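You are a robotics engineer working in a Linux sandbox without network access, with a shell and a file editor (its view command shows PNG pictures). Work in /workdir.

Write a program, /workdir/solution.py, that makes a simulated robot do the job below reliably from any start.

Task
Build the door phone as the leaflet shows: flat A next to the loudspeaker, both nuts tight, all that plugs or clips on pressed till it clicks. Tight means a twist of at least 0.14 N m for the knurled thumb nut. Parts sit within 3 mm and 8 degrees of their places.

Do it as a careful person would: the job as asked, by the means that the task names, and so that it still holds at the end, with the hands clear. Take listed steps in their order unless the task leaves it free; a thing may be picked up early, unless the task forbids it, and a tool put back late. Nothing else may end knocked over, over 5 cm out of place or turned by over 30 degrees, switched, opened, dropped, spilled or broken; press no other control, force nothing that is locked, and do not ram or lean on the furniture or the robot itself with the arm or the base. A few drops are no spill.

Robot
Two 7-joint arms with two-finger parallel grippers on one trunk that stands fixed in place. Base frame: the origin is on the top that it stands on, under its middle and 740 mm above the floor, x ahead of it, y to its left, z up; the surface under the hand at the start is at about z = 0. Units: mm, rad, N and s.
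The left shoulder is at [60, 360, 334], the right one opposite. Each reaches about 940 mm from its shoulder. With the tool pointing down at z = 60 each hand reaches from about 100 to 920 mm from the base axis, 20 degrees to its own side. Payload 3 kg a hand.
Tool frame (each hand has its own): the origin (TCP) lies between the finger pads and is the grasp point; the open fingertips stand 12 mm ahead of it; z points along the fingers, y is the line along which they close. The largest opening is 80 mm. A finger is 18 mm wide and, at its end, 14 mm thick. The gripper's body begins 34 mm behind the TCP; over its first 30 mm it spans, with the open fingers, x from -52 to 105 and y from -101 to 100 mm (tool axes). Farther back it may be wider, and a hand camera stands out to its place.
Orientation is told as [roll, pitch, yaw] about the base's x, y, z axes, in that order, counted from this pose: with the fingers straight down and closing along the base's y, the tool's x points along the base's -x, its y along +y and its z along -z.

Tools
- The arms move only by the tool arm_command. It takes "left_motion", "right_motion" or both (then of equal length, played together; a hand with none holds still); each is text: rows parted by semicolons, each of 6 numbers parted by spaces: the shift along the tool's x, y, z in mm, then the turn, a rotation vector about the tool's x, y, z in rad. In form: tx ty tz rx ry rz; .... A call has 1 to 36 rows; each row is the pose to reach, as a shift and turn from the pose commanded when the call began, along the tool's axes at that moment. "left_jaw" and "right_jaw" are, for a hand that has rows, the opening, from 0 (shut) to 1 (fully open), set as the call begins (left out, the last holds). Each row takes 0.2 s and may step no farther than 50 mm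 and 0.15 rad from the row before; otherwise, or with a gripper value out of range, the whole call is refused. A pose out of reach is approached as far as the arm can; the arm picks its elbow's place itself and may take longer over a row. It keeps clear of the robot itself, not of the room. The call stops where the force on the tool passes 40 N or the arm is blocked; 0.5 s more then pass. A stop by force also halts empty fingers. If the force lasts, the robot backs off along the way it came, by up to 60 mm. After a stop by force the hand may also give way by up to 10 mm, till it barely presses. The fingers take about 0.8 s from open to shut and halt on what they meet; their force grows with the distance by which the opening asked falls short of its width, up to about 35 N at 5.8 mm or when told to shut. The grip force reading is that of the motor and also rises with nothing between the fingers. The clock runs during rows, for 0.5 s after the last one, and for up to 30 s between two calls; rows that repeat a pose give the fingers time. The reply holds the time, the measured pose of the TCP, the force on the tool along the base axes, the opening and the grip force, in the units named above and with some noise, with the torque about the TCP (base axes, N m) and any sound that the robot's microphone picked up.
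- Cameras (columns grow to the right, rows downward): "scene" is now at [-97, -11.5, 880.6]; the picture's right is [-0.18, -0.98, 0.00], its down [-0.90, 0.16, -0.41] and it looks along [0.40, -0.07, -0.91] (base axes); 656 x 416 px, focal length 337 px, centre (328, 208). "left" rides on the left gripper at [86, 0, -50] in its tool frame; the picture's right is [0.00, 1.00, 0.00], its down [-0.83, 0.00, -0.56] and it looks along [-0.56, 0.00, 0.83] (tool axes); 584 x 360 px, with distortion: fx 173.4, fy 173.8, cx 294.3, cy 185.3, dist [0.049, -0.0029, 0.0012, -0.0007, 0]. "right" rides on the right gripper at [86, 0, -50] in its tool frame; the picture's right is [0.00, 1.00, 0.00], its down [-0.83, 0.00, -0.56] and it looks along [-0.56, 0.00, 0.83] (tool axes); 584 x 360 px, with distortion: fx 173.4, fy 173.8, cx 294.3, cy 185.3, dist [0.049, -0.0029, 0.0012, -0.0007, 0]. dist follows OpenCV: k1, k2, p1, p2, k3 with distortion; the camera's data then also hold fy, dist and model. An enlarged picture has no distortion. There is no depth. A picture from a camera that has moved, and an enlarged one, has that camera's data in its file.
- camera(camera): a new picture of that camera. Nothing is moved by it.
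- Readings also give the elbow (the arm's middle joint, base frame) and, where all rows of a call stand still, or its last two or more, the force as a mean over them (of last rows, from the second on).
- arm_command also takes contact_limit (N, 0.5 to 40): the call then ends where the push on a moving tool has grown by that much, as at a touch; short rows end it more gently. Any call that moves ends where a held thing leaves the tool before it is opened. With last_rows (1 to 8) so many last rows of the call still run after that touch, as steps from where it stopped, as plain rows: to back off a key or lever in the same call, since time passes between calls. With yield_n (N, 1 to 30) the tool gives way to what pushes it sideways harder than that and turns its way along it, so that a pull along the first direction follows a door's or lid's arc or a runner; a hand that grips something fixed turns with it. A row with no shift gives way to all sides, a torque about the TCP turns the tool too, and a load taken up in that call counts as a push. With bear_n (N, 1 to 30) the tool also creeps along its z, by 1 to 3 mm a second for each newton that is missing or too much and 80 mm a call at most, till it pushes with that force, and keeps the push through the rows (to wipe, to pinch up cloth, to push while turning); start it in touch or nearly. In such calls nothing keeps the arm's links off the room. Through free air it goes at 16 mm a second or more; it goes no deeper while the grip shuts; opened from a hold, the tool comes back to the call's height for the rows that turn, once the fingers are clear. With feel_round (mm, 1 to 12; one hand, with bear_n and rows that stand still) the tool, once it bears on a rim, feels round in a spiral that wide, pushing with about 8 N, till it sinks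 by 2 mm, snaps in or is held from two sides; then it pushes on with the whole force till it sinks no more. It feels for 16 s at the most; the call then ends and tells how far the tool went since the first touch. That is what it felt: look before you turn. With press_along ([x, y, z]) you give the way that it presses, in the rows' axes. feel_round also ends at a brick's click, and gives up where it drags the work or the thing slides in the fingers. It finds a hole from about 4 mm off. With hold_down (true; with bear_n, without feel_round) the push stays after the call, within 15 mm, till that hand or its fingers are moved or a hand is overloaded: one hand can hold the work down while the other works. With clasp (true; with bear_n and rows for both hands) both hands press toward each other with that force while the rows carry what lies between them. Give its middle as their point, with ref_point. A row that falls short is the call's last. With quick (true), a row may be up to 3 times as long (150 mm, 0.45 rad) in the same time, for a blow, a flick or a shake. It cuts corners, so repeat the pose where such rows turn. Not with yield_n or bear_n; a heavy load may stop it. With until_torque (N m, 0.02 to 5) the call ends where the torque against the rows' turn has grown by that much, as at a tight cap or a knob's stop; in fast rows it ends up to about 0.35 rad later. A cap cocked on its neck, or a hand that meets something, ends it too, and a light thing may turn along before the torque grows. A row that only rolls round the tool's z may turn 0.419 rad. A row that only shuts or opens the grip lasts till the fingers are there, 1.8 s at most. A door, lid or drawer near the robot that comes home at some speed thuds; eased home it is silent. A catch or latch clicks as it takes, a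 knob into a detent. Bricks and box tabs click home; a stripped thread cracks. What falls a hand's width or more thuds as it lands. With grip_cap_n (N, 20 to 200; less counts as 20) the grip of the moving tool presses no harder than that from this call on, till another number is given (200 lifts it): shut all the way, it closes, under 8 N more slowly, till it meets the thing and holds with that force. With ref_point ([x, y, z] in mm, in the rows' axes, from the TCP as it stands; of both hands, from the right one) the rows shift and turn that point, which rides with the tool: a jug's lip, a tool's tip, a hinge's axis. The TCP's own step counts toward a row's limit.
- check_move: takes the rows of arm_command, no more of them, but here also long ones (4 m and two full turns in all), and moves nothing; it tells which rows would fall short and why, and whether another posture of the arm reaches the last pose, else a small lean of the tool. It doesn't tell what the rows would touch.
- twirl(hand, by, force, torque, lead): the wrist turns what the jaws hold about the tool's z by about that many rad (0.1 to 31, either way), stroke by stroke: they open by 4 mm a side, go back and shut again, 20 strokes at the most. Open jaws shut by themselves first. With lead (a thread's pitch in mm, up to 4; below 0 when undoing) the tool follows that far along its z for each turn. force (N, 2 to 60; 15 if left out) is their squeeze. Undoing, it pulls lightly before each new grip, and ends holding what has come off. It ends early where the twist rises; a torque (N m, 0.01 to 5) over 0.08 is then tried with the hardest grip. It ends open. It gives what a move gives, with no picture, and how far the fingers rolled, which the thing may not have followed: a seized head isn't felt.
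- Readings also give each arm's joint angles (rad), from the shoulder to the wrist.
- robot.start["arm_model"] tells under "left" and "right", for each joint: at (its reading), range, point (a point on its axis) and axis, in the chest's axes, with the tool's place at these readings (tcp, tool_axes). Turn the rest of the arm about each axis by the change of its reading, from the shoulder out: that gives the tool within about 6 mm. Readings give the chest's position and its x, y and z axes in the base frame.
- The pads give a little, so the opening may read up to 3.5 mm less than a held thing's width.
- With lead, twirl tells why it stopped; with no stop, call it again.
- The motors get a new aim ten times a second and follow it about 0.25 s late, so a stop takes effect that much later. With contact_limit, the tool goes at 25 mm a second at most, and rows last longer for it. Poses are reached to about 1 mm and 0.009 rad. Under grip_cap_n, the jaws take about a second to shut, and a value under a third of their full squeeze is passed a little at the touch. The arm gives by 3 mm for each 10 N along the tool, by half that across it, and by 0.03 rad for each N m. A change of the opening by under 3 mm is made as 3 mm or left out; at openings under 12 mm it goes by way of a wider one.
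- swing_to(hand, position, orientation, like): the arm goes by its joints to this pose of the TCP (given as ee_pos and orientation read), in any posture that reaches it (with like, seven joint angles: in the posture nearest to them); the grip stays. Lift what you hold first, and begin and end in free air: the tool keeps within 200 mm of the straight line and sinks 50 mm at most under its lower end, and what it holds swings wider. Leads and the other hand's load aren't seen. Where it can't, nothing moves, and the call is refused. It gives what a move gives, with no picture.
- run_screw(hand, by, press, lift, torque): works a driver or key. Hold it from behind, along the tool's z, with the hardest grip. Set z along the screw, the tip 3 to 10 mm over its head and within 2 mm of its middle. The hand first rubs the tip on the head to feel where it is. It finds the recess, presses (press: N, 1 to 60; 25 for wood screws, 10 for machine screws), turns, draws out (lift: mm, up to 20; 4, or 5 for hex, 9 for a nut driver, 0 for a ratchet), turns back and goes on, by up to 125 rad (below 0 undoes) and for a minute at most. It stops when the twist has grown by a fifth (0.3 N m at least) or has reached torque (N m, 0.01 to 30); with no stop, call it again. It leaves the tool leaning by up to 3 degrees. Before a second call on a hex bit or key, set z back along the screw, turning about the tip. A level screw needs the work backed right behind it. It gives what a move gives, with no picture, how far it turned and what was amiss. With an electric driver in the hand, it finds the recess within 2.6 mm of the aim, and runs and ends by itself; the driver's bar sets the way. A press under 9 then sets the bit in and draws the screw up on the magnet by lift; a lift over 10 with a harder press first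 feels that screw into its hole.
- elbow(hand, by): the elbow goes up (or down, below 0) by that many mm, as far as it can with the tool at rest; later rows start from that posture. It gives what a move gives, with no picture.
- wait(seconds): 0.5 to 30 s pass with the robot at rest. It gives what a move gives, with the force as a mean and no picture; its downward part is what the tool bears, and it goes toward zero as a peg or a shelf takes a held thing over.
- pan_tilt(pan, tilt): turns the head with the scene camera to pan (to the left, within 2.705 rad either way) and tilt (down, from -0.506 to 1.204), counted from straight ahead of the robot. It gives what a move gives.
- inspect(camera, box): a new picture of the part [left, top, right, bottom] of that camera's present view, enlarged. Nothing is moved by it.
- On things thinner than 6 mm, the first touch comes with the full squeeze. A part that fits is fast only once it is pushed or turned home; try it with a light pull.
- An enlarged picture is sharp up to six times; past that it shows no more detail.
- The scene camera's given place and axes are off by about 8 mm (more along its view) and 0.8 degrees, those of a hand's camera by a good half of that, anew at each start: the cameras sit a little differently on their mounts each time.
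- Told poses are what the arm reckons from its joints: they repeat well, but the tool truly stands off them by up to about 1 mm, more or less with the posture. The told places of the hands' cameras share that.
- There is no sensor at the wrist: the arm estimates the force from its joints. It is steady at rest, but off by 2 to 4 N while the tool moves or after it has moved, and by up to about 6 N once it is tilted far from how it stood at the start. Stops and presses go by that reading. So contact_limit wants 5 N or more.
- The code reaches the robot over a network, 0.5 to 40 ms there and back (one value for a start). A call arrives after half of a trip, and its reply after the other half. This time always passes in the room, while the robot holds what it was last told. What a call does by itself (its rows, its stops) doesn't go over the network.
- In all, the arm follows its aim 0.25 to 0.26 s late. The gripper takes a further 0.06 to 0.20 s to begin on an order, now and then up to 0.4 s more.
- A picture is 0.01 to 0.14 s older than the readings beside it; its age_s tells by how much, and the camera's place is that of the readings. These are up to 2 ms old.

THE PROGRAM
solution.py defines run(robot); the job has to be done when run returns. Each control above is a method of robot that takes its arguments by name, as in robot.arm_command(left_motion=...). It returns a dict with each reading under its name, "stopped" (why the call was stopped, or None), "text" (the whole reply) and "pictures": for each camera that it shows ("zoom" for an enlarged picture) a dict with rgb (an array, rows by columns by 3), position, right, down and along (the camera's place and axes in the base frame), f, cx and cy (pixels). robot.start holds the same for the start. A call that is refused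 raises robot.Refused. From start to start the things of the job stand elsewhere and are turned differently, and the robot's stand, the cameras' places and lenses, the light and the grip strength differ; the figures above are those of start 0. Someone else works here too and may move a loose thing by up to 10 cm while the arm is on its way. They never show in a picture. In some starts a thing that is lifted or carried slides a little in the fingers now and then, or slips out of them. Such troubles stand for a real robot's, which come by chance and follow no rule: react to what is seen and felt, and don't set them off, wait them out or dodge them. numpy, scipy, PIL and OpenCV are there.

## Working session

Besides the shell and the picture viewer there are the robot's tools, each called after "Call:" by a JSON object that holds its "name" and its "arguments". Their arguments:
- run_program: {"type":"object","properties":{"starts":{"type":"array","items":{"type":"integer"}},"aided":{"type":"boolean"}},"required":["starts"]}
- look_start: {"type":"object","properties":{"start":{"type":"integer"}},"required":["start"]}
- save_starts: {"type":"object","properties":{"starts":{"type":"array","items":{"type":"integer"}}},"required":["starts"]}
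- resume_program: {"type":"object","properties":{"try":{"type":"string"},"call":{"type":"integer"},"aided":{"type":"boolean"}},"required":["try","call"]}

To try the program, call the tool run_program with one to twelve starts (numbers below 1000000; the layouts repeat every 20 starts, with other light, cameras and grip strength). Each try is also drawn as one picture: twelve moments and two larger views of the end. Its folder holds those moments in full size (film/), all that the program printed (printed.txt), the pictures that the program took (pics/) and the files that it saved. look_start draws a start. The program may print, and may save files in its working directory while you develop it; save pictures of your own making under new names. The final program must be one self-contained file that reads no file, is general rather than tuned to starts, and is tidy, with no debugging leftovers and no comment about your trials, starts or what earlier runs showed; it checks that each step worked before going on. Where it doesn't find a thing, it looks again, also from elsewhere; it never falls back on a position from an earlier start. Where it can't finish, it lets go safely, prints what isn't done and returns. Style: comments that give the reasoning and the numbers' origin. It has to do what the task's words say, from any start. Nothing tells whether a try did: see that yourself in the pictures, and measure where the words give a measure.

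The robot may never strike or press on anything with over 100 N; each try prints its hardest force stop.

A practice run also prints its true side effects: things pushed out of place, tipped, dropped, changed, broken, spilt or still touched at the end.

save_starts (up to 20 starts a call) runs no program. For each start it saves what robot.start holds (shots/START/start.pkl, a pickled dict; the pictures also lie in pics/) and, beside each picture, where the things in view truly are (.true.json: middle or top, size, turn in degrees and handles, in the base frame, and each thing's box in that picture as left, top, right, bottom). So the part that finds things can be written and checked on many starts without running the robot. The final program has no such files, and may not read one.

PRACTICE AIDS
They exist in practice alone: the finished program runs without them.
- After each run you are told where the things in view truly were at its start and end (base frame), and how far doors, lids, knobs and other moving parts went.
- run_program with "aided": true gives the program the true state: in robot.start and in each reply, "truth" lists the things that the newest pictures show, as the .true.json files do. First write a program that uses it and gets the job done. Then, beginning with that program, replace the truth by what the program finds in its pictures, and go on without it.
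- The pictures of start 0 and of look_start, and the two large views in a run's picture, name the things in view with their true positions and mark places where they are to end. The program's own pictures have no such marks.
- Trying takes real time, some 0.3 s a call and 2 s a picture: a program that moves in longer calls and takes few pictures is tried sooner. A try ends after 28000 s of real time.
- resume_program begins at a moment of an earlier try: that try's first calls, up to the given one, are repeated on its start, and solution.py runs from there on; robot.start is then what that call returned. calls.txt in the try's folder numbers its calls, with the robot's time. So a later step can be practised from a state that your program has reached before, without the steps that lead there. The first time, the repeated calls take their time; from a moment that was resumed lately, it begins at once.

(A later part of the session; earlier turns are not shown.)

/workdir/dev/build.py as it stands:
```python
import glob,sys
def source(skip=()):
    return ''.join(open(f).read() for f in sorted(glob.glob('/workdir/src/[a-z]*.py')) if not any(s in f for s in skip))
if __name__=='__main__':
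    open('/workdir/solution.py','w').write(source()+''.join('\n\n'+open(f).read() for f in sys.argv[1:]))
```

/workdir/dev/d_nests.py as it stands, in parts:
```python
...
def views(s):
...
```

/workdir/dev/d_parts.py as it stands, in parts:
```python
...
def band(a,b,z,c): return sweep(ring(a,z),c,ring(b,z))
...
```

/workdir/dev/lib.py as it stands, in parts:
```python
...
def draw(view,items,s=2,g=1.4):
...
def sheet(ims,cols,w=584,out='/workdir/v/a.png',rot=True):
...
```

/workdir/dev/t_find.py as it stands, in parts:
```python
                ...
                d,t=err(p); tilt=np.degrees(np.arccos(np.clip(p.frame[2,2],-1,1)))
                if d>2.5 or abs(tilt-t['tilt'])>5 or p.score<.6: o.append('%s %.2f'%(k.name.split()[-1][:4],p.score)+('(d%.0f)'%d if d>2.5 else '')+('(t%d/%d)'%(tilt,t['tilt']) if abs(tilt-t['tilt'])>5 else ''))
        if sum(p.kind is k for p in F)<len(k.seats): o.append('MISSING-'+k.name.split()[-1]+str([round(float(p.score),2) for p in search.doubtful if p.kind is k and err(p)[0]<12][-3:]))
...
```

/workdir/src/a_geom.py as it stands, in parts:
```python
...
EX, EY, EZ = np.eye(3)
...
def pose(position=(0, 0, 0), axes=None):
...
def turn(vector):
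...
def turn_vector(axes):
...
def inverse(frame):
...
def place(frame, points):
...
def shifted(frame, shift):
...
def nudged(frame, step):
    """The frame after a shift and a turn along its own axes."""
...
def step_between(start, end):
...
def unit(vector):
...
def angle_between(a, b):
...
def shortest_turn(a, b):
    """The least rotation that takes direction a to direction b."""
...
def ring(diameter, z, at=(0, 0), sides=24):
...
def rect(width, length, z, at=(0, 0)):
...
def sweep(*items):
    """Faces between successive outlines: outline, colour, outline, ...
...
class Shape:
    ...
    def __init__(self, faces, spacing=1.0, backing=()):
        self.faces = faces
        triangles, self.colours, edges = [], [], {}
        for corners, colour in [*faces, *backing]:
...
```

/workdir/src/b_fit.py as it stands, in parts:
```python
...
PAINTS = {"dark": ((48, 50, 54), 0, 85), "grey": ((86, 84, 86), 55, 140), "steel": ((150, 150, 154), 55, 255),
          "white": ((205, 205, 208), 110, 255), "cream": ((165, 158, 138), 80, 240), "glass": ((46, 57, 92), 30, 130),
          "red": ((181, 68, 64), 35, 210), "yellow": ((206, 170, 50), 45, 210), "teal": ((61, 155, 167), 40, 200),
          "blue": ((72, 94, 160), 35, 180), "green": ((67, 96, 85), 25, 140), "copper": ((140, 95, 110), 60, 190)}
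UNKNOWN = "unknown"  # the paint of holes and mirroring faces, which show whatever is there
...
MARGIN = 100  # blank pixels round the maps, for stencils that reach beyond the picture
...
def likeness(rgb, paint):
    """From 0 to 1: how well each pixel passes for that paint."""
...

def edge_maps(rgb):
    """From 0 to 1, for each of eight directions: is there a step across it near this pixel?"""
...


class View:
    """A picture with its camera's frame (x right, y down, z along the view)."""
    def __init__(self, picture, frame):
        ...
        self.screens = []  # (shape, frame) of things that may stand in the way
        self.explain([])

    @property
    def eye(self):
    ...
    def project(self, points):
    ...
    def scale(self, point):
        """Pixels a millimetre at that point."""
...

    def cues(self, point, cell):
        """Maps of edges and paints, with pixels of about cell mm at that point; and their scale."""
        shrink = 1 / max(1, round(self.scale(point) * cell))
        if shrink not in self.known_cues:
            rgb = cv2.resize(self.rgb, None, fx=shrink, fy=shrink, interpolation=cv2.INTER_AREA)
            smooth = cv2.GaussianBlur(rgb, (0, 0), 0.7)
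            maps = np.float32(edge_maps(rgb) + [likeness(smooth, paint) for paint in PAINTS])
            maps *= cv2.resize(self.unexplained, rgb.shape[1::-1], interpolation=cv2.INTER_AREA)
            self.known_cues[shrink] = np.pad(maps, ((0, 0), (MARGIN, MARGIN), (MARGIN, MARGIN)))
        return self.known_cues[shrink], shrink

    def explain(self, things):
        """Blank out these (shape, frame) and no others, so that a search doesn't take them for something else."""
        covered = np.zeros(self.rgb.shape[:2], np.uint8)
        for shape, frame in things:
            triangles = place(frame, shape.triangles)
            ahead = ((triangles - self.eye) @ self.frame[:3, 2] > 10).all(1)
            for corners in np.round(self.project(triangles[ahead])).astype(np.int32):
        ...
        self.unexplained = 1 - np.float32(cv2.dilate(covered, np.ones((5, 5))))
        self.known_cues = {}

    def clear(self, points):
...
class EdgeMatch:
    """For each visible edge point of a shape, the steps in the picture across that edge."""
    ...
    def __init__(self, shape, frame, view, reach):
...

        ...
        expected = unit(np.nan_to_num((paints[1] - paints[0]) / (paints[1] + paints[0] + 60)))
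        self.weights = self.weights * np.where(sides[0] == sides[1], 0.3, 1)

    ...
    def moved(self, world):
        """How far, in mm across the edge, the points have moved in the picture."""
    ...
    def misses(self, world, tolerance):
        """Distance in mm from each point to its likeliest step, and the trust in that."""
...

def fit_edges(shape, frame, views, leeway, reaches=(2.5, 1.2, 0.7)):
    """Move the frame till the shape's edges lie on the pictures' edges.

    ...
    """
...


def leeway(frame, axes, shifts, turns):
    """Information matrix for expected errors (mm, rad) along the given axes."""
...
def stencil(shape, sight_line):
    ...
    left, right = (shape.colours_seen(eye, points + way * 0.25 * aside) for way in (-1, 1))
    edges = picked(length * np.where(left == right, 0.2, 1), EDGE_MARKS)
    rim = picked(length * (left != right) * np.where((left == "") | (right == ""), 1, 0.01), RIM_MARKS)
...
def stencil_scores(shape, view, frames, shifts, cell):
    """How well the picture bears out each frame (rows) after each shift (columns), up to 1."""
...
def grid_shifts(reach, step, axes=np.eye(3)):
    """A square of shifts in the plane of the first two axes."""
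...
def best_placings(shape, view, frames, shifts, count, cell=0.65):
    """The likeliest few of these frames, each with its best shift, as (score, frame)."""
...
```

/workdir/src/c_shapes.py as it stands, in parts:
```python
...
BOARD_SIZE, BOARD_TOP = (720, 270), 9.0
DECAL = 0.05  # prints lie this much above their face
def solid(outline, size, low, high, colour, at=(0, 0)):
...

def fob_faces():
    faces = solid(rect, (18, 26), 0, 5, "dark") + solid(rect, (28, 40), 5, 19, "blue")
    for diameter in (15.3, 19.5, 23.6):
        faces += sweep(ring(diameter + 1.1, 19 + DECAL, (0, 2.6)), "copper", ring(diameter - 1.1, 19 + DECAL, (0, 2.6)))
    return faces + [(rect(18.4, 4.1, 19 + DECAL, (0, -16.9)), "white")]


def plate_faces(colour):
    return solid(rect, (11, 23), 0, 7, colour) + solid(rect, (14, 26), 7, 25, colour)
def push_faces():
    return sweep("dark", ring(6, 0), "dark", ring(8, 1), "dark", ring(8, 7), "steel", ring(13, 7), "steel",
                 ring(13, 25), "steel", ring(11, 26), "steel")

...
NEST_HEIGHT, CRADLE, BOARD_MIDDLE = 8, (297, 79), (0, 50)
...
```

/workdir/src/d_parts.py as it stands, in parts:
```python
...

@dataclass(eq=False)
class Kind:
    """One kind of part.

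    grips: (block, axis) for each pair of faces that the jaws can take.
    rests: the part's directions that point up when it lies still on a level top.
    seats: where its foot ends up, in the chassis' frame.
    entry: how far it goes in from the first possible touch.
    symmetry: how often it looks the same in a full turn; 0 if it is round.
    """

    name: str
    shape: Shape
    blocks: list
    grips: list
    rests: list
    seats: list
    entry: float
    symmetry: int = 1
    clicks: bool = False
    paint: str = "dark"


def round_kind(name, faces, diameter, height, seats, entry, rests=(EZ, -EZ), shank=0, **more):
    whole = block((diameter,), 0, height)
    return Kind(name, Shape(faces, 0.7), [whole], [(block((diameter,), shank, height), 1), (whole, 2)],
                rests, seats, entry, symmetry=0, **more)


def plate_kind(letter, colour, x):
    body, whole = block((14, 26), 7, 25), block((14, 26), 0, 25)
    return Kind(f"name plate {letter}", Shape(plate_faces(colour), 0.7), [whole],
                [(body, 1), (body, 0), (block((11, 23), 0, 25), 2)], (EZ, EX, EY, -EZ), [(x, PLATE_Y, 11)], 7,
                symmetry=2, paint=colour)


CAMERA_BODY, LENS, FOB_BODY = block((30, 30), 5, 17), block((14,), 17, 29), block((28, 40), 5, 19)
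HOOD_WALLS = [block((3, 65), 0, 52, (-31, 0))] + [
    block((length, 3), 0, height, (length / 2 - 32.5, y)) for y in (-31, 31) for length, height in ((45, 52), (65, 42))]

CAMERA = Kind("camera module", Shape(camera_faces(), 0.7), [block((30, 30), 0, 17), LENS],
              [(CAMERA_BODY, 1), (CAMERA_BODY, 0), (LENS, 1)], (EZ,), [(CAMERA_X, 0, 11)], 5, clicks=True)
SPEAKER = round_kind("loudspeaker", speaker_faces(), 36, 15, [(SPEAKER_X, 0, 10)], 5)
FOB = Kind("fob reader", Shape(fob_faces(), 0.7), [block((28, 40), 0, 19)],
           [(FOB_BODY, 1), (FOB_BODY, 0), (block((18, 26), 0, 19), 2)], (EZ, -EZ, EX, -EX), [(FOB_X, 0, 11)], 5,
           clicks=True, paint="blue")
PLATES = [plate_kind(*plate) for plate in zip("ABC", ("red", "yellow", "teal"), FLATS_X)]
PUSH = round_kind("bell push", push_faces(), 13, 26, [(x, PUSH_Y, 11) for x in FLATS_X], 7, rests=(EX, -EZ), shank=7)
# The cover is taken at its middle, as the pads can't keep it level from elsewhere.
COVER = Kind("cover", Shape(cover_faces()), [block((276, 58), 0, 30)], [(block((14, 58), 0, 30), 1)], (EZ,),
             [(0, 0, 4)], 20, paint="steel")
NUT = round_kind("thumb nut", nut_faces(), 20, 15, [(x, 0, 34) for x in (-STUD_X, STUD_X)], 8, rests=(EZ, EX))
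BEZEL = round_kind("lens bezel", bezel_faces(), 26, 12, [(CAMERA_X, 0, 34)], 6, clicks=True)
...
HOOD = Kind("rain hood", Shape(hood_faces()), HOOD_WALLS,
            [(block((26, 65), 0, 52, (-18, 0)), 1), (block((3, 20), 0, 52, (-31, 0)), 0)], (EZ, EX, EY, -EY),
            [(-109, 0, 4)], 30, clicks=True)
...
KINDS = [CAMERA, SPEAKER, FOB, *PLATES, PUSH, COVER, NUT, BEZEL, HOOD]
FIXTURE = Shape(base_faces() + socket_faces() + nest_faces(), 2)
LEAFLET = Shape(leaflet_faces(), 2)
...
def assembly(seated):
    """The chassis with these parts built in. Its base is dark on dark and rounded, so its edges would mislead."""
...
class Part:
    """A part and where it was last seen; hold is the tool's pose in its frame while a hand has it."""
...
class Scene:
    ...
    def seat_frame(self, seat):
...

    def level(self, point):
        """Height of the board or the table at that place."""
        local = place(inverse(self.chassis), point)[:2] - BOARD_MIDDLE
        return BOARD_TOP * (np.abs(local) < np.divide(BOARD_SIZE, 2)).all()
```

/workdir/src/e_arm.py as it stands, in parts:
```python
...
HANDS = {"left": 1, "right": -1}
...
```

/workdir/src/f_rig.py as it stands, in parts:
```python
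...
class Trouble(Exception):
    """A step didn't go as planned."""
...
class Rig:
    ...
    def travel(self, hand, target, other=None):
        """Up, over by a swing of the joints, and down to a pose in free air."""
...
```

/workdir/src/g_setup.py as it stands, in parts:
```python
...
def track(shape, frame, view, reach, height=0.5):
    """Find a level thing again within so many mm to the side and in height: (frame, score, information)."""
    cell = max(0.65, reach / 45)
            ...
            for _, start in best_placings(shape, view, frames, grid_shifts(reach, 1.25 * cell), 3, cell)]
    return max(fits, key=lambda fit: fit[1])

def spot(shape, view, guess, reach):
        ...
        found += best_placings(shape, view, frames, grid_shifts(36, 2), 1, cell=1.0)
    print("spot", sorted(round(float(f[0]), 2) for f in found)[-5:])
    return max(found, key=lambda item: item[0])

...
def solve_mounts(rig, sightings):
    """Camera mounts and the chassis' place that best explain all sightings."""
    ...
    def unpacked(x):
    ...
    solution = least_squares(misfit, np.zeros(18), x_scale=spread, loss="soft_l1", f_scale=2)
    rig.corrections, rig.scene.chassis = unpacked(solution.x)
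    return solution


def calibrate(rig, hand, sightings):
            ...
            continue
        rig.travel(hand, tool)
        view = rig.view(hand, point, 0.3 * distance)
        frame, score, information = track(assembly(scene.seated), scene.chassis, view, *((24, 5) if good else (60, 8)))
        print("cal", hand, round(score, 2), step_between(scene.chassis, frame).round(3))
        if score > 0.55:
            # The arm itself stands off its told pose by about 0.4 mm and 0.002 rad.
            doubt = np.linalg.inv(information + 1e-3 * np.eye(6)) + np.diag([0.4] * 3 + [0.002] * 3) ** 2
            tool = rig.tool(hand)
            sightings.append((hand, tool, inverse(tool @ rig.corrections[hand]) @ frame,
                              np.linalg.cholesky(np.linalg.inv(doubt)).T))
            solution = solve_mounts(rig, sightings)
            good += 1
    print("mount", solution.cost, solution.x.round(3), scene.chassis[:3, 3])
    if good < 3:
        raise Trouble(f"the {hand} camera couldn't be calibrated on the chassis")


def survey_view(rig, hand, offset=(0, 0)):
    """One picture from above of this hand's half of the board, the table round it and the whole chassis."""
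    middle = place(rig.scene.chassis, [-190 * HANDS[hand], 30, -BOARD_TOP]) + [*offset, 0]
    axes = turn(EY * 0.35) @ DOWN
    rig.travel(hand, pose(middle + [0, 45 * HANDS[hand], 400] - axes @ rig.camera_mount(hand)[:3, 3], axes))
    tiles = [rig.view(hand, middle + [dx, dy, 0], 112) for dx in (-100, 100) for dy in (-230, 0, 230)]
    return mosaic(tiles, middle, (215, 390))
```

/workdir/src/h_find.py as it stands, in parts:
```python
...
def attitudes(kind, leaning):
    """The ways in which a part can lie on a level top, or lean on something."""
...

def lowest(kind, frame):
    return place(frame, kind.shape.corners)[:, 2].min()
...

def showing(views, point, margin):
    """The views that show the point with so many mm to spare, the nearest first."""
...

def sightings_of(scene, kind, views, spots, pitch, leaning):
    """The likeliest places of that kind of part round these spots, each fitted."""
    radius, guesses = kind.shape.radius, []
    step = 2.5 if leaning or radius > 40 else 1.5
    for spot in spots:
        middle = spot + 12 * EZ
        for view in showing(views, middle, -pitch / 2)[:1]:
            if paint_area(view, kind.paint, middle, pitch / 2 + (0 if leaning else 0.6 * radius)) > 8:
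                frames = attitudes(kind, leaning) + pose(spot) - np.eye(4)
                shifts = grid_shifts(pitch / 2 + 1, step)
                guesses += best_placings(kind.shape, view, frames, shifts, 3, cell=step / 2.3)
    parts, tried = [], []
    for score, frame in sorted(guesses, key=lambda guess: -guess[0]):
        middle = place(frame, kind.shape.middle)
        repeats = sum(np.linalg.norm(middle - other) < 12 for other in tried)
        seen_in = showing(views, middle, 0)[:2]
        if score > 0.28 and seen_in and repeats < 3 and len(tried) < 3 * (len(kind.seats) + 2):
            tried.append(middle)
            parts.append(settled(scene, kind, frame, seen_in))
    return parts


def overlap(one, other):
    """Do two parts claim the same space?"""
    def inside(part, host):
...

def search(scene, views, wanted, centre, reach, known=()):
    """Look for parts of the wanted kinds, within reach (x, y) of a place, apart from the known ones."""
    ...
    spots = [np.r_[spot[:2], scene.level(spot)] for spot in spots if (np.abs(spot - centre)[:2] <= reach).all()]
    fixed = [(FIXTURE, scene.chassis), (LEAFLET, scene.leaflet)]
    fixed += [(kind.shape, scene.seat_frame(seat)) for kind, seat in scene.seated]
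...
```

View /workdir/v/a.png

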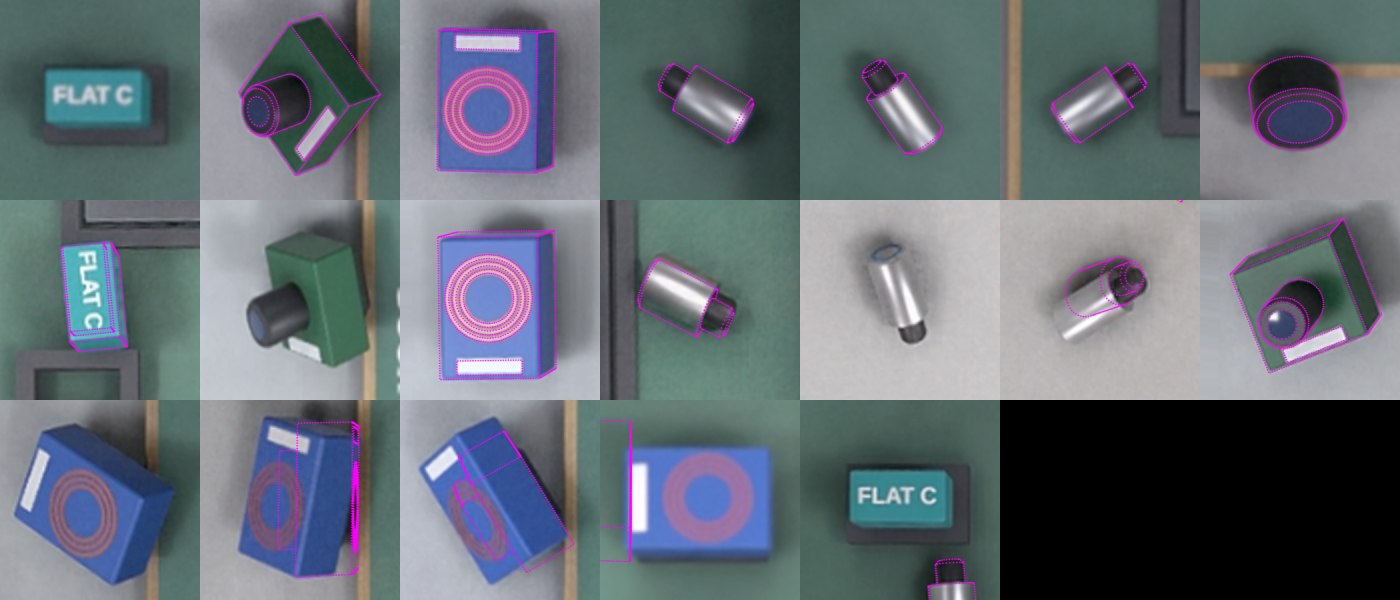

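```bash
cd /workdir && python3 - <<'E'
p='/workdir/src/b_fit.py'; s=open(p).read()
a=s.index('def fit_edges'); b=s.index('def leeway')
s=s[:a]+'''@dataclass
class Fit:
    """A fitted frame, the share of the visible edges that was found, their length, and what they tell."""

    frame: np.ndarray
    found: float
    length: float
    information: np.ndarray


def fit_edges(shape, frame, views, slack, reaches=(2.5, 1.2, 0.7)):
    """Move the frame till the shape's edges lie on the pictures' edges.

    slack is a 6 x 6 information matrix that holds the frame near its first value.
    """
    first = frame
    probes = np.diag([0.05] * 3 + [0.002] * 3)
    for reach in reaches:
        matches = [EdgeMatch(shape, frame, view, reach) for view in views]
        matches = [match for match in matches if len(match.index) > 5]
        if not matches:
            return Fit(first, 0.0, 0.0, np.zeros((6, 6)))
        slopes = [np.stack([m.moved(place(nudged(frame, probe), m.points)) / probe.sum()
                            for probe in probes], 1) for m in matches]
        for tolerance in reach * np.array([0.8, 0.6, 0.45, 0.35]):
            gained, pull = np.zeros((6, 6)), slack @ step_between(frame, first)
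            for match, slope in zip(matches, slopes):
                miss, trust = match.misses(place(frame, match.points), tolerance)
                # Neighbouring points err alike, so each counts as good to 0.3 mm or 2 px only.
                weighted = slope.T * trust / max(0.3, 2 / match.scale) ** 2
                gained += weighted @ slope
                pull += weighted @ miss
            frame = nudged(frame, np.linalg.solve(gained + slack, pull))
    found = sum(m.misses(place(frame, m.points), max(0.6, 1.6 / m.scale))[1].sum() for m in matches)
    weight = sum(m.weights.sum() for m in matches)
    return Fit(frame, found / weight, weight * shape.spacing / len(matches), gained)


'''+s[b:]
s=s.replace(', "copper": ((140, 95, 110), 60, 190)}','}')
open(p,'w').write(s)
p='/workdir/src/a_geom.py'; s=open(p).read()
s=s.replace("        self.faces = faces\n","        self.faces, self.spacing = faces, spacing\n")
open(p,'w').write(s)
p='/workdir/src/c_shapes.py'; s=open(p).read()
a=s.index('def fob_faces'); b=s.index('def plate_faces')
s=s[:a]+'''def fob_faces():
    # From afar the coil's three turns blur into one band.
    coil = sweep(ring(24.7, 19 + DECAL, (0, 2.6)), UNKNOWN, ring(14.2, 19 + DECAL, (0, 2.6)))
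    return (solid(rect, (18, 26), 0, 5, "dark") + solid(rect, (28, 40), 5, 19, "blue") + coil
            + [(rect(18.4, 4.1, 19 + DECAL, (0, -16.9)), "white")])


'''+s[b:]
open(p,'w').write(s)
p='/workdir/src/g_setup.py'; s=open(p).read()
s=s.replace('in height: (frame, score, information)."""','in height."""').replace("key=lambda fit: fit[1])","key=lambda fit: fit.found)")
a=s.index("        rig.travel(hand, tool)\n        view = rig.view(hand, point, 0.3"); b=s.index("def survey_view")
s=s[:a]+'''        try:
            rig.travel(hand, tool)
        except Trouble:
            continue
        view = rig.view(hand, point, 0.3 * distance)
        fit = track(assembly(scene.seated), scene.chassis, view, *((24, 5) if good else (60, 8)))
        if fit.found > 0.55:
            # The arm itself stands off its told pose by about 0.4 mm and 0.002 rad.
            doubt = np.linalg.inv(fit.information + 1e-3 * np.eye(6)) + np.diag([0.4] * 3 + [0.002] * 3) ** 2
            tool = rig.tool(hand)
            sightings.append((hand, tool, inverse(tool @ rig.corrections[hand]) @ fit.frame,
                              np.linalg.cholesky(np.linalg.inv(doubt)).T))
            solve_mounts(rig, sightings)
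            good += 1
    if good < 3:
        raise Trouble(f"the {hand} camera couldn't be calibrated on the chassis")


'''+s[b:]
s=s.replace("    rig.corrections, rig.scene.chassis = unpacked(solution.x)\n    return solution\n","    rig.corrections, rig.scene.chassis = unpacked(solution.x)\n")
s=s.replace('    print("spot", sorted(round(float(f[0]), 2) for f in found)[-5:])\n','')
open(p,'w').write(s)

p='/workdir/src/h_find.py'; s=open(p).read()
a=s.index('def lowest'); b=s.index('def showing')
s=s[:a]+'''def turned_about(frame, point, vector):
    return pose(point + turn(vector) @ (frame[:3, 3] - point), turn(vector) @ frame[:3, :3])


def sharpened(shape, view, frame):
    """A coarse guess, improved by trying the attitudes and places round it."""
    for angle in (0.14, 0.07):
        vectors = np.array(list(itertools.product((0, -1, 1), repeat=3))) * min(angle, 3 / shape.radius)
        frames = [turned_about(frame, place(frame, shape.middle), vector) for vector in vectors]
        frame = best_placings(shape, view, frames, grid_shifts(2.1, 0.7), 1)[0][1]
    return frame


def judged(kind, frame, views, slack):
    """The part fitted to the pictures from that first guess, scored by its edges and its paints."""
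    fit = fit_edges(kind.shape, frame, views, slack, (2.0, 1.2, 0.7))
    # A side that shows few edges fits almost anything, so few edges count for less.
    doubt = 3 * kind.shape.radius
    edges = (fit.found * fit.length + 0.3 * doubt) / (fit.length + doubt)
    painted = stencil_scores(kind.shape, views[0], fit.frame[None], grid_shifts(1, 0.5), 0.65).max()
    part = Part(kind, fit.frame, (edges + painted) / 2, views); part.found, part.painted = edges, painted
    return part


def lowered(kind, frame, view, level):
    """The frame slid along the line of sight, so that its picture stays the same, till it touches that level."""
    sight = place(frame, kind.shape.middle) - view.eye
    return shifted(frame, sight * (level - place(frame, kind.shape.corners)[:, 2].min()) / sight[2])


def settled(scene, kind, frame, views):
    """The part fitted freely, or, if that does about as well, as lying flat on the board or the table."""
    free = judged(kind, frame, views, leeway(frame, np.eye(3), [4, 4, 3], [0.15] * 3))
    axes, options = free.frame[:3, :3], []
    rests = [*kind.rests] + [rest * [-1, -1, 1] for rest in kind.rests if kind.symmetry == 2]
    if kind.symmetry == 0:
        rests = [rest if rest[2] else unit(axes[2] * [1, 1, 0]) for rest in rests]
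    up = max(rests, key=lambda rest: rest @ axes[2])
    if angle_between(up, axes[2]) < 0.35:
        flat = turned_about(free.frame, free.middle, turn_vector(shortest_turn(axes @ up, EZ)))
        for level in {scene.level(point) for point in free.middle + grid_shifts(10, 10)}:
            start = lowered(kind, flat, views[0], level)
            options.append(judged(kind, start, views, leeway(start, np.eye(3), [3, 3, 0.4], [0.001, 0.001, 0.1])))
    free.score -= 0.04
    return max(options + [free], key=lambda part: part.score)


'''+s[b:]
a=s.index('def sightings_of'); b=s.index('def overlap')
s=s[:a]+'''def sightings_of(scene, kind, views, spots, pitch, leaning):
    """The likeliest places of that kind of part round these spots, each fitted."""
    radius, guesses = kind.shape.radius, []
    step = 2.5 if leaning or radius > 40 else 1.5
    for spot in spots:
        middle = spot + 12 * EZ
        for view in showing(views, middle, -pitch / 2)[:1]:
            if paint_area(view, kind.paint, middle, pitch / 2 + (0 if leaning else 0.6 * radius)) > 8:
                frames = attitudes(kind, leaning) + pose(spot) - np.eye(4)
                shifts = grid_shifts(pitch / 2 + 1, step)
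                guesses += [(*guess, view) for guess in best_placings(kind.shape, view, frames, shifts, 6, step / 2.3)]
    parts, tried = [], []
    for score, frame, view in sorted(guesses, key=lambda guess: -guess[0]):
        middle = place(frame, kind.shape.middle)
        rivals = [up for other, up in tried if np.linalg.norm(middle - other) < 12]
        # Each place gets a few fits, in attitudes that differ.
        if (score > 0.28 and len(rivals) < 4 and all(up @ frame[:3, 2] < 0.97 for up in rivals)
                and len(tried) < 4 * (len(kind.seats) + 1)):
            tried.append((middle, frame[:3, 2]))
            parts.append(settled(scene, kind, sharpened(kind.shape, view, frame) if leaning else frame, [view]))
    return parts


'''+s[b:]
a=s.index("    fixed = [(FIXTURE")
s=s[:a]+'''    fixed = [(LEAFLET, scene.leaflet)] + [(kind.shape, scene.seat_frame(seat)) for kind, seat in scene.seated]
    found, wanted, doubtful = [], list(wanted), []
    # Nests and sockets could pass for the dark parts; the vivid ones may stand in them.
    for vivid, leaning in itertools.product((True, False), (False, True)):
        kinds = [kind for kind in dict.fromkeys(wanted) if (kind.paint in ("dark", "steel")) != vivid]
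        for view in views if kinds else ():
            view.explain(fixed + [(FIXTURE, scene.chassis)] * (not vivid) + view.screens
                         + [(part.kind.shape, part.frame) for part in [*known, *found]])
        for kind in kinds:
            doubtful += sightings_of(scene, kind, views, spots, pitch, leaning)
        # A poor match of a part lying flat may be a good one of that part leaning. Most parts stand upright.
        for part in sorted(doubtful, key=lambda part: -part.score - 0.04 * (part.frame[2, 2] > 0.99)):
            if (part.score > (0.42 if leaning else 0.6) and part.kind in wanted
                    and not any(overlap(part, other) for other in [*known, *found])):
                found.append(part)
                wanted.remove(part.kind)
    search.doubtful = doubtful
    return found
'''
open(p,'w').write(s)
E
sed -i 's/L,sc,_=track(LEAFLET,D\[.leaflet.\],View(\*V\[0\]),30); print(s,sc,step_between(D\[.chassis.\],L))/L=D["leaflet"]/' dev/prep.py
cd dev; export OPENBLAS_NUM_THREADS=1; python3 prep.py ../runs/023_start{21,23,28,32} ../runs/024_start37; cat > both.sh <<'E'
export OPENBLAS_NUM_THREADS=1; cd /workdir/dev
(python3 t_find.py 21 23 28 32 37 1 3 8 > /tmp/a.txt 2>&1 &  python3 t_find.py 0 2 5 10 13 16 12 17 > /tmp/b.txt 2>&1; wait); cat /tmp/a.txt /tmp/b.txt
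E
bash both.sh; python3 st_rows.py 21 0
```

```text
21 32s loud 0.83(d3)(t7/0) read 0.72(d4) push 0.59 push 0.58 push 0.57 hood 0.58(d4) | false [(0.54, 'nut'), (0.53, 'nut'), (0.52, 'cover')]
23 21s read 0.55(d7) push 0.60 push 0.60 push 0.49 | false [(0.52, 'cover'), (0.51, 'cover'), (0.47, 'nut')]
28 21s loud 0.82(t6/0) read 0.71(d10) push 0.59 push 0.51(d9)(t16/90) MISSING-push[0.58, 0.51, 0.5] hood 0.49(d4) | false [(0.53, 'cover'), (0.52, 'cover'), (0.47, 'nut')]
32 51s modu 0.63(d5) loud 0.82(t5/0) read 0.69(d6) push 0.52 push 0.51 beze 0.69(d8) hood 0.55 | false [(0.54, 'bezel'), (0.51, 'cover'), (0.5, 'cover')]
37 20s read 0.59(d3) push 0.59 push 0.56 MISSING-push[0.41, 0.49, 0.46] | false [(0.57, 'C'), (0.52, 'cover'), (0.52, 'C')]
1 37s loud 0.78(t6/0) push 0.58 push 0.57(d3) push 0.52(d3) cove 0.52 hood 0.43(d5)(t133/10) | false [(0.49, 'nut'), (0.49, 'nut'), (0.49, 'cover')]
3 45s read 0.59(d5) push 0.60 push 0.59 push 0.48(d9)(t6/90) cove 0.53 hood 0.56 | false [(0.5, 'bezel'), (0.47, 'hood'), (0.47, 'cover')]
8 30s loud 0.79(d3)(t6/0) read 0.75(d10) push 0.59 push 0.53 MISSING-push[0.41, 0.5, 0.59] cove 0.56 hood 0.48 | false [(0.42, 'A'), (0.41, 'nut'), (0.41, 'cover')]
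0 42s loud 0.81(t7/0) B 0.77(d10) push 0.59 push 0.55 push 0.51 cove 0.58 hood 0.55 | false [(0.48, 'cover'), (0.48, 'cover'), (0.45, 'cover')]
2 41s modu 0.61(d10) read 0.77(d11) push 0.65(d10) push 0.56 cove 0.51 hood 0.56 | false [(0.5, 'nut'), (0.47, 'nut'), (0.46, 'push')]
5 53s loud 0.84(t5/0) read 0.59(d4) push 0.60 push 0.52 cove 0.56 hood 0.55 | false [(0.5, 'push'), (0.5, 'push'), (0.5, 'push')]
10 50s modu 0.55(d7) loud 0.84(t5/0) read 0.69(d5) push 0.57(d3) push 0.52 push 0.43 cove 0.53 hood 0.59 | false [(0.6, 'C'), (0.54, 'C'), (0.53, 'C')]
13 43s modu 0.56(d4) read 0.69(d5) push 0.59 push 0.58 push 0.55 cove 0.53 hood 0.56 | false [(0.46, 'nut'), (0.44, 'push'), (0.44, 'cover')]
16 30s modu 0.66(d11) loud 0.83(d3)(t5/0) B 0.63(d7)(t84/90) C 0.57 push 0.62(d3) push 0.56 push 0.56 hood 0.48 | false [(0.52, 'B'), (0.51, 'cover'), (0.5, 'cover')]
12 55s modu 0.62(d4) loud 0.82(t5/0) read 0.67(d5) push 0.56 push 0.51 cove 0.53 beze 0.74(d5) hood 0.55 | false [(0.54, 'bezel'), (0.51, 'bezel'), (0.48, 'cover')]
17 32s read 0.58 push 0.53(d4) push 0.52 cove 0.57 | false [(0.55, 'reader'), (0.55, 'reader'), (0.52, 'reader')]
camera module 13 true min/med found,painted,face,rim [0.61 0.57 0.57 0.12] [0.68 0.63 0.81 0.28]
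    false [[0.37, 0.48, 0.5, 0.2], [0.39, 0.42, 0.58, 0.36], [0.38, 0.41, 0.61, 0.34], [0.29, 0.49, 0.58, 0.24]]
loudspeaker 16 true min/med found,painted,face,rim [0.72 0.78 0.72 0.02] [0.84 0.87 0.9  0.03]
    false [[0.31, 0.45, 0.98, 0.75], [0.31, 0.45, 0.99, 0.75], [0.31, 0.44, 0.99, 0.74], [0.3, 0.44, 0.95, 0.73]]
fob reader 12 true min/med found,painted,face,rim [0.59 0.59 0.72 0.07] [0.67 0.7  0.82 0.22]
    false [[0.65, 0.53, 0.69, 0.29], [0.65, 0.53, 0.69, 0.29], [0.6, 0.51, 0.54, 0.21], [0.38, 0.49, 0.79, 0.33]]
name plate A 20 true min/med found,painted,face,rim [0.44 0.69 0.74 0.  ] [0.66 0.78 0.87 0.01]
    false [[0.56, 0.32, 0.01, 0.01], [0.55, 0.3, 0.01, 0.01], [0.49, 0.36, 0.22, 0.06], [0.47, 0.36, 0.25, 0.05]]
name plate B 20 true min/med found,painted,face,rim [0.42 0.67 0.89 0.  ] [0.63 0.82 0.98 0.01]
    false [[0.51, 0.61, 0.86, 0.23], [0.58, 0.34, 0.0, 0.0], [0.58, 0.34, 0.0, 0.0], [0.37, 0.41, 0.63, 0.23]]
name plate C 16 true min/med found,painted,face,rim [0.53 0.62 0.78 0.19] [0.64 0.7  0.87 0.35]
    false [[0.7, 0.58, 0.49, 0.05], [0.68, 0.54, 0.47, 0.04], [0.6, 0.52, 0.47, 0.04], [0.56, 0.51, 0.51, 0.05]]
bell push 56 true min/med found,painted,face,rim [0.31 0.32 0.37 0.01] [0.5  0.58 0.81 0.09]
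    false [[0.39, 0.61, 0.93, 0.28], [0.39, 0.6, 0.92, 0.28], [0.39, 0.6, 0.93, 0.28], [0.37, 0.6, 0.92, 0.29]]
cover 16 true min/med found,painted,face,rim [0.45 0.55 0.6  0.03] [0.52 0.62 0.76 0.05]
    false [[0.47, 0.59, 0.73, 0.1], [0.47, 0.58, 0.73, 0.12], [0.47, 0.57, 0.72, 0.13], [0.45, 0.58, 0.74, 0.11]]
thumb nut 32 true min/med found,painted,face,rim [0.57 0.63 0.71 0.02] [0.67 0.71 0.82 0.05]
    false [[0.56, 0.59, 0.97, 0.59], [0.49, 0.58, 0.8, 0.35], [0.47, 0.61, 0.98, 0.58], [0.44, 0.56, 0.98, 0.58]]
lens bezel 16 true min/med found,painted,face,rim [0.67 0.67 0.83 0.  ] [0.74 0.78 0.94 0.07]
    false [[0.53, 0.63, 0.8, 0.29], [0.44, 0.72, 0.76, 0.11], [0.44, 0.67, 0.74, 0.3], [0.43, 0.62, 0.71, 0.43]]
rain hood 17 true min/med found,painted,face,rim [0.3  0.38 0.55 0.07] [0.56 0.54 0.71 0.14]
    false [[0.51, 0.57, 0.61, 0.14], [0.47, 0.58, 0.71, 0.19], [0.48, 0.56, 0.6, 0.25], [0.39, 0.64, 0.7, 0.16]]
```

```bash
cd /workdir/dev; cat > crops.py <<'E'
from lib import *
ims=[]
for arg in sys.argv[1:]:
    s,names=arg.split(':'); names=names.split(',')
    D=pickle.load(open(f'/workdir/dev/set{s}.pkl','rb')); V=[View(*v) for v in D['views']]; F=[(KINDS[k].shape,f) for k,f in pickle.load(open(f'/workdir/dev/found{s}.pkl','rb'))]
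    big={id(v):draw(v,F,4,1.2) for v in V}
    for t in D['truth']:
        if any(n in t['name'] for n in names):
            c=np.array(t['centre']); v=showing(V,c,0)[0]; u=((v.project(c)+.5)*4).astype(int)+400; r=int(max(t['size'])*5.3) if max(t['size'])<100 else 380
            ims.append(np.pad(big[id(v)],((400,400),(400,400),(0,0)))[u[1]-r:u[1]+r,u[0]-r:u[0]+r])
sheet(ims,6,230,rot=False)
E
python3 crops.py 28:push,loud,hood,cover 37:push,loud 8:push 3:push 1:hood 10:push
```

```text
(no output)
```

View /workdir/v/a.png

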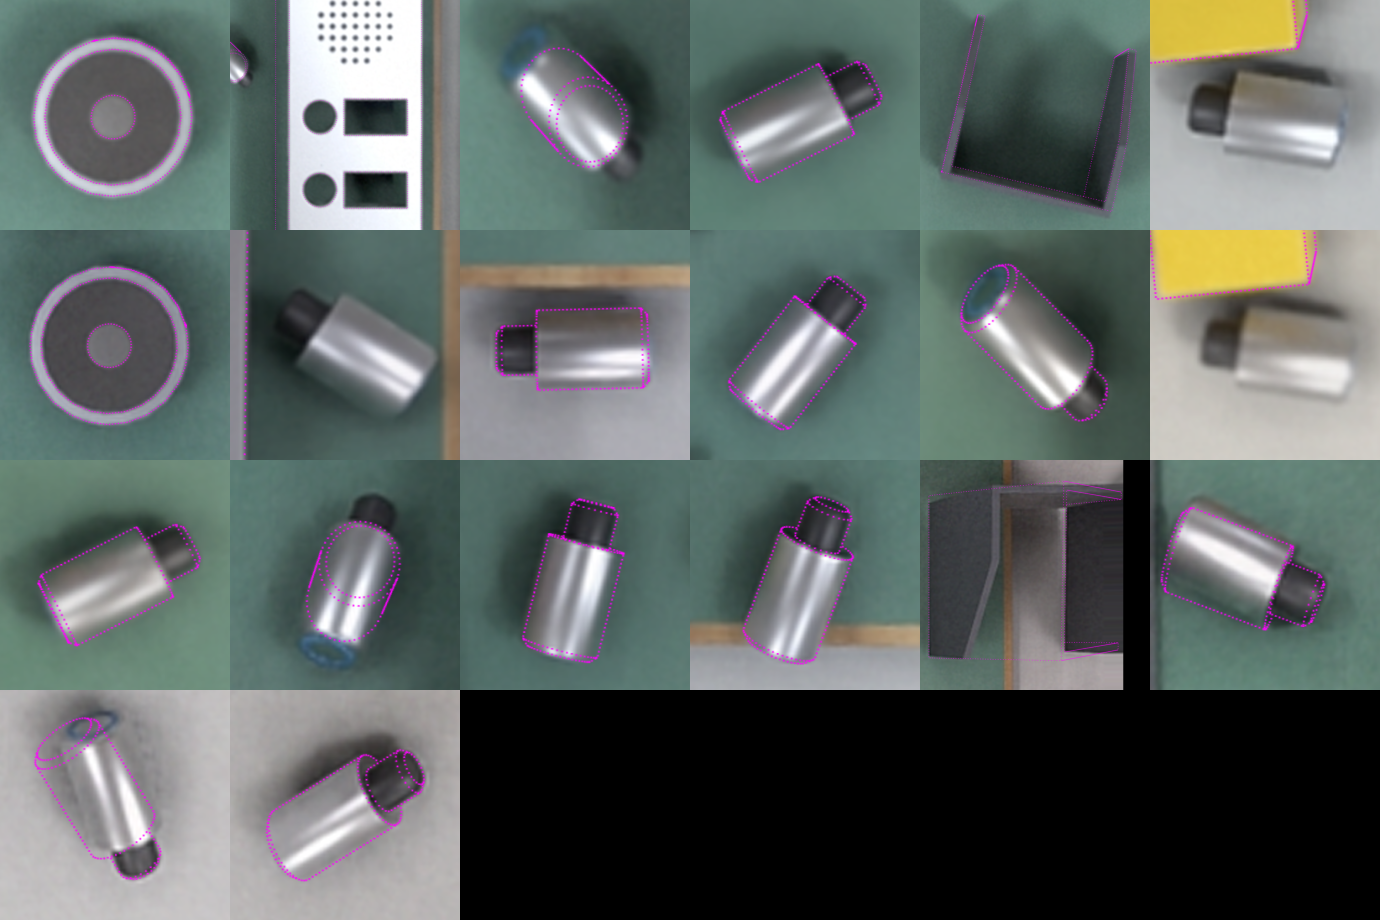

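```bash
cd /workdir && python3 - <<'E'
p='/workdir/src/b_fit.py'; s=open(p).read()
a=s.index('    def cues(self'); b=s.index('    def explain')
s=s[:a]+'''    def cues(self, point, cell):
        """Maps of edges and paints, with pixels of about cell mm at that point; and their scale."""
        shrink = 1 / max(1, round(self.scale(point) * cell))
        if shrink not in self.all_cues:
            rgb = cv2.resize(self.rgb, None, fx=shrink, fy=shrink, interpolation=cv2.INTER_AREA)
            smooth = cv2.GaussianBlur(rgb, (0, 0), 0.7)
            self.all_cues[shrink] = np.float32(edge_maps(rgb) + [likeness(smooth, paint) for paint in PAINTS])
        if shrink not in self.open_cues:
            maps = self.all_cues[shrink]
            maps = maps * cv2.resize(self.unexplained, maps.shape[:0:-1], interpolation=cv2.INTER_AREA)
            self.open_cues[shrink] = np.pad(maps, ((0, 0), (MARGIN, MARGIN), (MARGIN, MARGIN)))
        return self.open_cues[shrink], shrink

    def forget_cues(self):
        self.all_cues, self.open_cues = {}, {}

'''+s[b:]
s=s.replace("        self.known_cues = {}\n","        self.open_cues = {}\n").replace("        self.explain([])\n","        self.forget_cues()\n        self.explain([])\n")
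s=s.replace('''        self.weights = self.weights * np.where(sides[0] == sides[1], 0.3, 1)''','''        self.weights = self.weights * np.where(faint(*sides), 0.3, 1)''')
s=s.replace('''np.where(left == right, 0.2, 1)''','''np.where(faint(left, right), 0.2, 1)''')
s=s.replace('''def edge_maps(rgb):''','''def faint(one, other):
    """Is an edge between these paints ("" for the surroundings) likely to be faint?"""
    return (one == other) | (np.isin(one, ("", UNKNOWN)) & np.isin(other, ("", UNKNOWN)))


def edge_maps(rgb):''')
open(p,'w').write(s)
p='/workdir/src/c_shapes.py'; s=open(p).read()
s=s.replace('''ring(13, 25), "steel", ring(11, 26), "steel")''','''ring(13, 25), "steel", ring(11, 26), UNKNOWN)''')
open(p,'w').write(s)
p='/workdir/src/d_parts.py'; s=open(p).read()
s=s.replace("    rests: the part's directions that point up when it lies still on a level top.","    rests: the part's directions that point up when it lies still on a level top, the usual one first.")
s=s.replace("rests=(EX, -EZ), shank=7)","rests=(EX, -EZ), shank=7,\n                  paint=\"steel\")")
s=s.replace('''    def level(self, point):
        """Height of the board or the table at that place."""
        local = place(inverse(self.chassis), point)[:2] - BOARD_MIDDLE
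        return BOARD_TOP * (np.abs(local) < np.divide(BOARD_SIZE, 2)).all()''','''    def level(self, points, margin=0.0):
        """Height of the table, or of the board for places within that margin of it."""
        local = place(inverse(self.chassis), points)[..., :2] - BOARD_MIDDLE
        return BOARD_TOP * (np.abs(local) < np.divide(BOARD_SIZE, 2) + margin).all(-1)''')
open(p,'w').write(s)
p='/workdir/src/g_setup.py'; s=open(p).read()
s=s.replace("[-190 * HANDS[hand], 30, -BOARD_TOP]","[-190 * HANDS[hand], 40, -BOARD_TOP]").replace("middle + [dx, dy, 0], 112) for dx in (-100, 100) for dy in (-230, 0, 230)]","middle + [dx, dy, 0], 122) for dx in (-115, 105) for dy in (-235, 0, 235)]").replace("(215, 390))","(235, 390))")
open(p,'w').write(s)

p='/workdir/src/h_find.py'; s=open(p).read()
a=s.index('def settled'); b=s.index('def showing')
s=s[:a]+'''def nearest_rest(kind, frame):
    """Which of the part's ways of lying is nearest to this frame: (its number, the direction that is up in it)."""
    rests = list(enumerate(kind.rests))
    if kind.symmetry == 2:
        rests += [(number, rest * [-1, -1, 1]) for number, rest in rests]
    if kind.symmetry == 0:
        rests = [(number, rest if rest[2] else unit(frame[2, :3] * [1, 1, 0])) for number, rest in rests]
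    return max(rests, key=lambda rest: rest[1] @ frame[2, :3])


def settled(scene, kind, frame, views):
    """The part fitted freely, or, if that does about as well, as lying flat on the board or the table."""
    free = judged(kind, frame, views, leeway(frame, np.eye(3), [4, 4, 3], [0.15] * 3))
    number, up = nearest_rest(kind, free.frame)
    tilt, options = angle_between(up, free.frame[2, :3]), [free]
    # A free fit always gains a little by chance, and most parts lie in their usual way.
    free.score -= 0.04 if tilt > 0.13 else 0.08
    if tilt < 0.35:
        flat = turned_about(free.frame, free.middle, turn_vector(shortest_turn(free.frame[:3, :3] @ up, EZ)))
        for level in (0, BOARD_TOP):
            start = lowered(kind, flat, views[0], level)
            # On the board its middle has to be over it; on the table no part of it may be in the board.
            if (scene.level(place(start, kind.shape.middle), 3) if level
                    else not scene.level(place(start, kind.shape.corners), -5).any()):
                options.append(judged(kind, start, views, leeway(start, np.eye(3), [3, 3, 0.4], [0.001, 0.001, 0.1])))
    part = max(options, key=lambda option: option.score)
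    part.score -= 0.04 * (number > 0)
    return part


'''+s[b:]
a=s.index("    fixed = [(LEAFLET")
s=s[:a]+'''    fixed = [(LEAFLET, scene.leaflet)] + [(kind.shape, scene.seat_frame(seat)) for kind, seat in scene.seated]
    found = []; search.doubtful = []
    # The most telling parts come first, so that what they cover can't mislead the search for the rest.
    for kind in (*PLATES, FOB, SPEAKER, CAMERA, COVER, BEZEL, HOOD, NUT, PUSH):
        count, sightings = wanted.count(kind), []
        # A poor match of a part lying flat may be a good one of that part leaning.
        for leaning, least in ((False, 0.6), (True, 0.42)):
            if not count:
                break
            # Nests and sockets could pass for the dark parts; the vivid ones may stand in them.
            fixture = [(FIXTURE, scene.chassis)] if kind.paint in ("dark", "steel") and not anywhere else []
            for view in views:
                view.explain(fixed + fixture + view.screens + [(p.kind.shape, p.frame) for p in [*known, *found]])
            sightings += sightings_of(scene, kind, views, spots, pitch, leaning)
            for part in sorted(sightings, key=lambda part: -part.score):
                if count and part.score > least and not any(overlap(part, other) for other in [*known, *found]):
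                    found.append(part)
                    count -= 1
        search.doubtful += sightings
    for view in views:
        view.forget_cues()
    return found
'''
s=s.replace("def search(scene, views, wanted, centre, reach, known=()):","def search(scene, views, wanted, centre, reach, known=(), anywhere=False):")
s=s.replace("parts.append(settled(scene, kind, sharpened(kind.shape, view, frame) if leaning else frame, [view]))","parts.append(settled(scene, kind, sharpened(kind.shape, view, frame) if leaning else frame, [view]))")
open(p,'w').write(s)
E
sed -i 's/or p.score<.6:/or p.score<.52:/' dev/t_find.py; bash dev/both.sh
```

```text
21 33s hood 0.54(d4) | false [(0.57, 'cover'), (0.57, 'cover'), (0.51, 'cover')]
23 20s read 0.55(d7) | false [(0.57, 'cover'), (0.55, 'cover'), (0.51, 'cover')]
28 23s push 0.52 push 0.49 hood 0.45(d4) | false [(0.57, 'cover'), (0.57, 'cover'), (0.49, 'cover')]
32 54s modu 0.63(d5) push 0.50 beze 0.69(d8) | false [(0.57, 'cover'), (0.55, 'cover'), (0.54, 'bezel')]
37 21s read 0.59(d3) MISSING-push[0.46, 0.45, 0.52] | false [(0.57, 'cover'), (0.56, 'cover'), (0.53, 'C')]
1 40s push 0.52(d3) hood 0.42(d12) | false [(0.53, 'cover'), (0.53, 'cover'), (0.47, 'cover')]
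3 45s read 0.59(d5) | false [(0.5, 'cover'), (0.49, 'cover'), (0.44, 'cover')]
8 18s push 0.45 hood 0.48 | false [(0.46, 'cover'), (0.45, 'cover'), (0.44, 'push')]
0 31s  | false [(0.52, 'cover'), (0.48, 'cover'), (0.44, 'cover')]
2 40s  | false [(0.46, 'cover'), (0.44, 'cover'), (0.44, 'cover')]
5 38s read 0.59(d4) | false [(0.51, 'cover'), (0.47, 'C'), (0.46, 'cover')]
10 52s modu 0.55(d7) push 0.57(d3) push 0.52 MISSING-push[0.45, 0.35, 0.37] | false [(0.57, 'C'), (0.5, 'cover'), (0.5, 'cover')]
13 46s modu 0.56(d4) A 0.60(d11)(t32/90) | false [(0.6, 'A'), (0.5, 'cover'), (0.48, 'cover')]
16 31s B 0.61(d3)(t80/90) push 0.62(d3) hood 0.48 | false [(0.61, 'B'), (0.59, 'B'), (0.55, 'cover')]
12 58s modu 0.62(d4) push 0.52 beze 0.74(d5) | false [(0.52, 'cover'), (0.52, 'cover'), (0.47, 'cover')]
17 19s push 0.53(d4) | false [(0.49, 'cover'), (0.48, 'reader'), (0.47, 'cover')]
```

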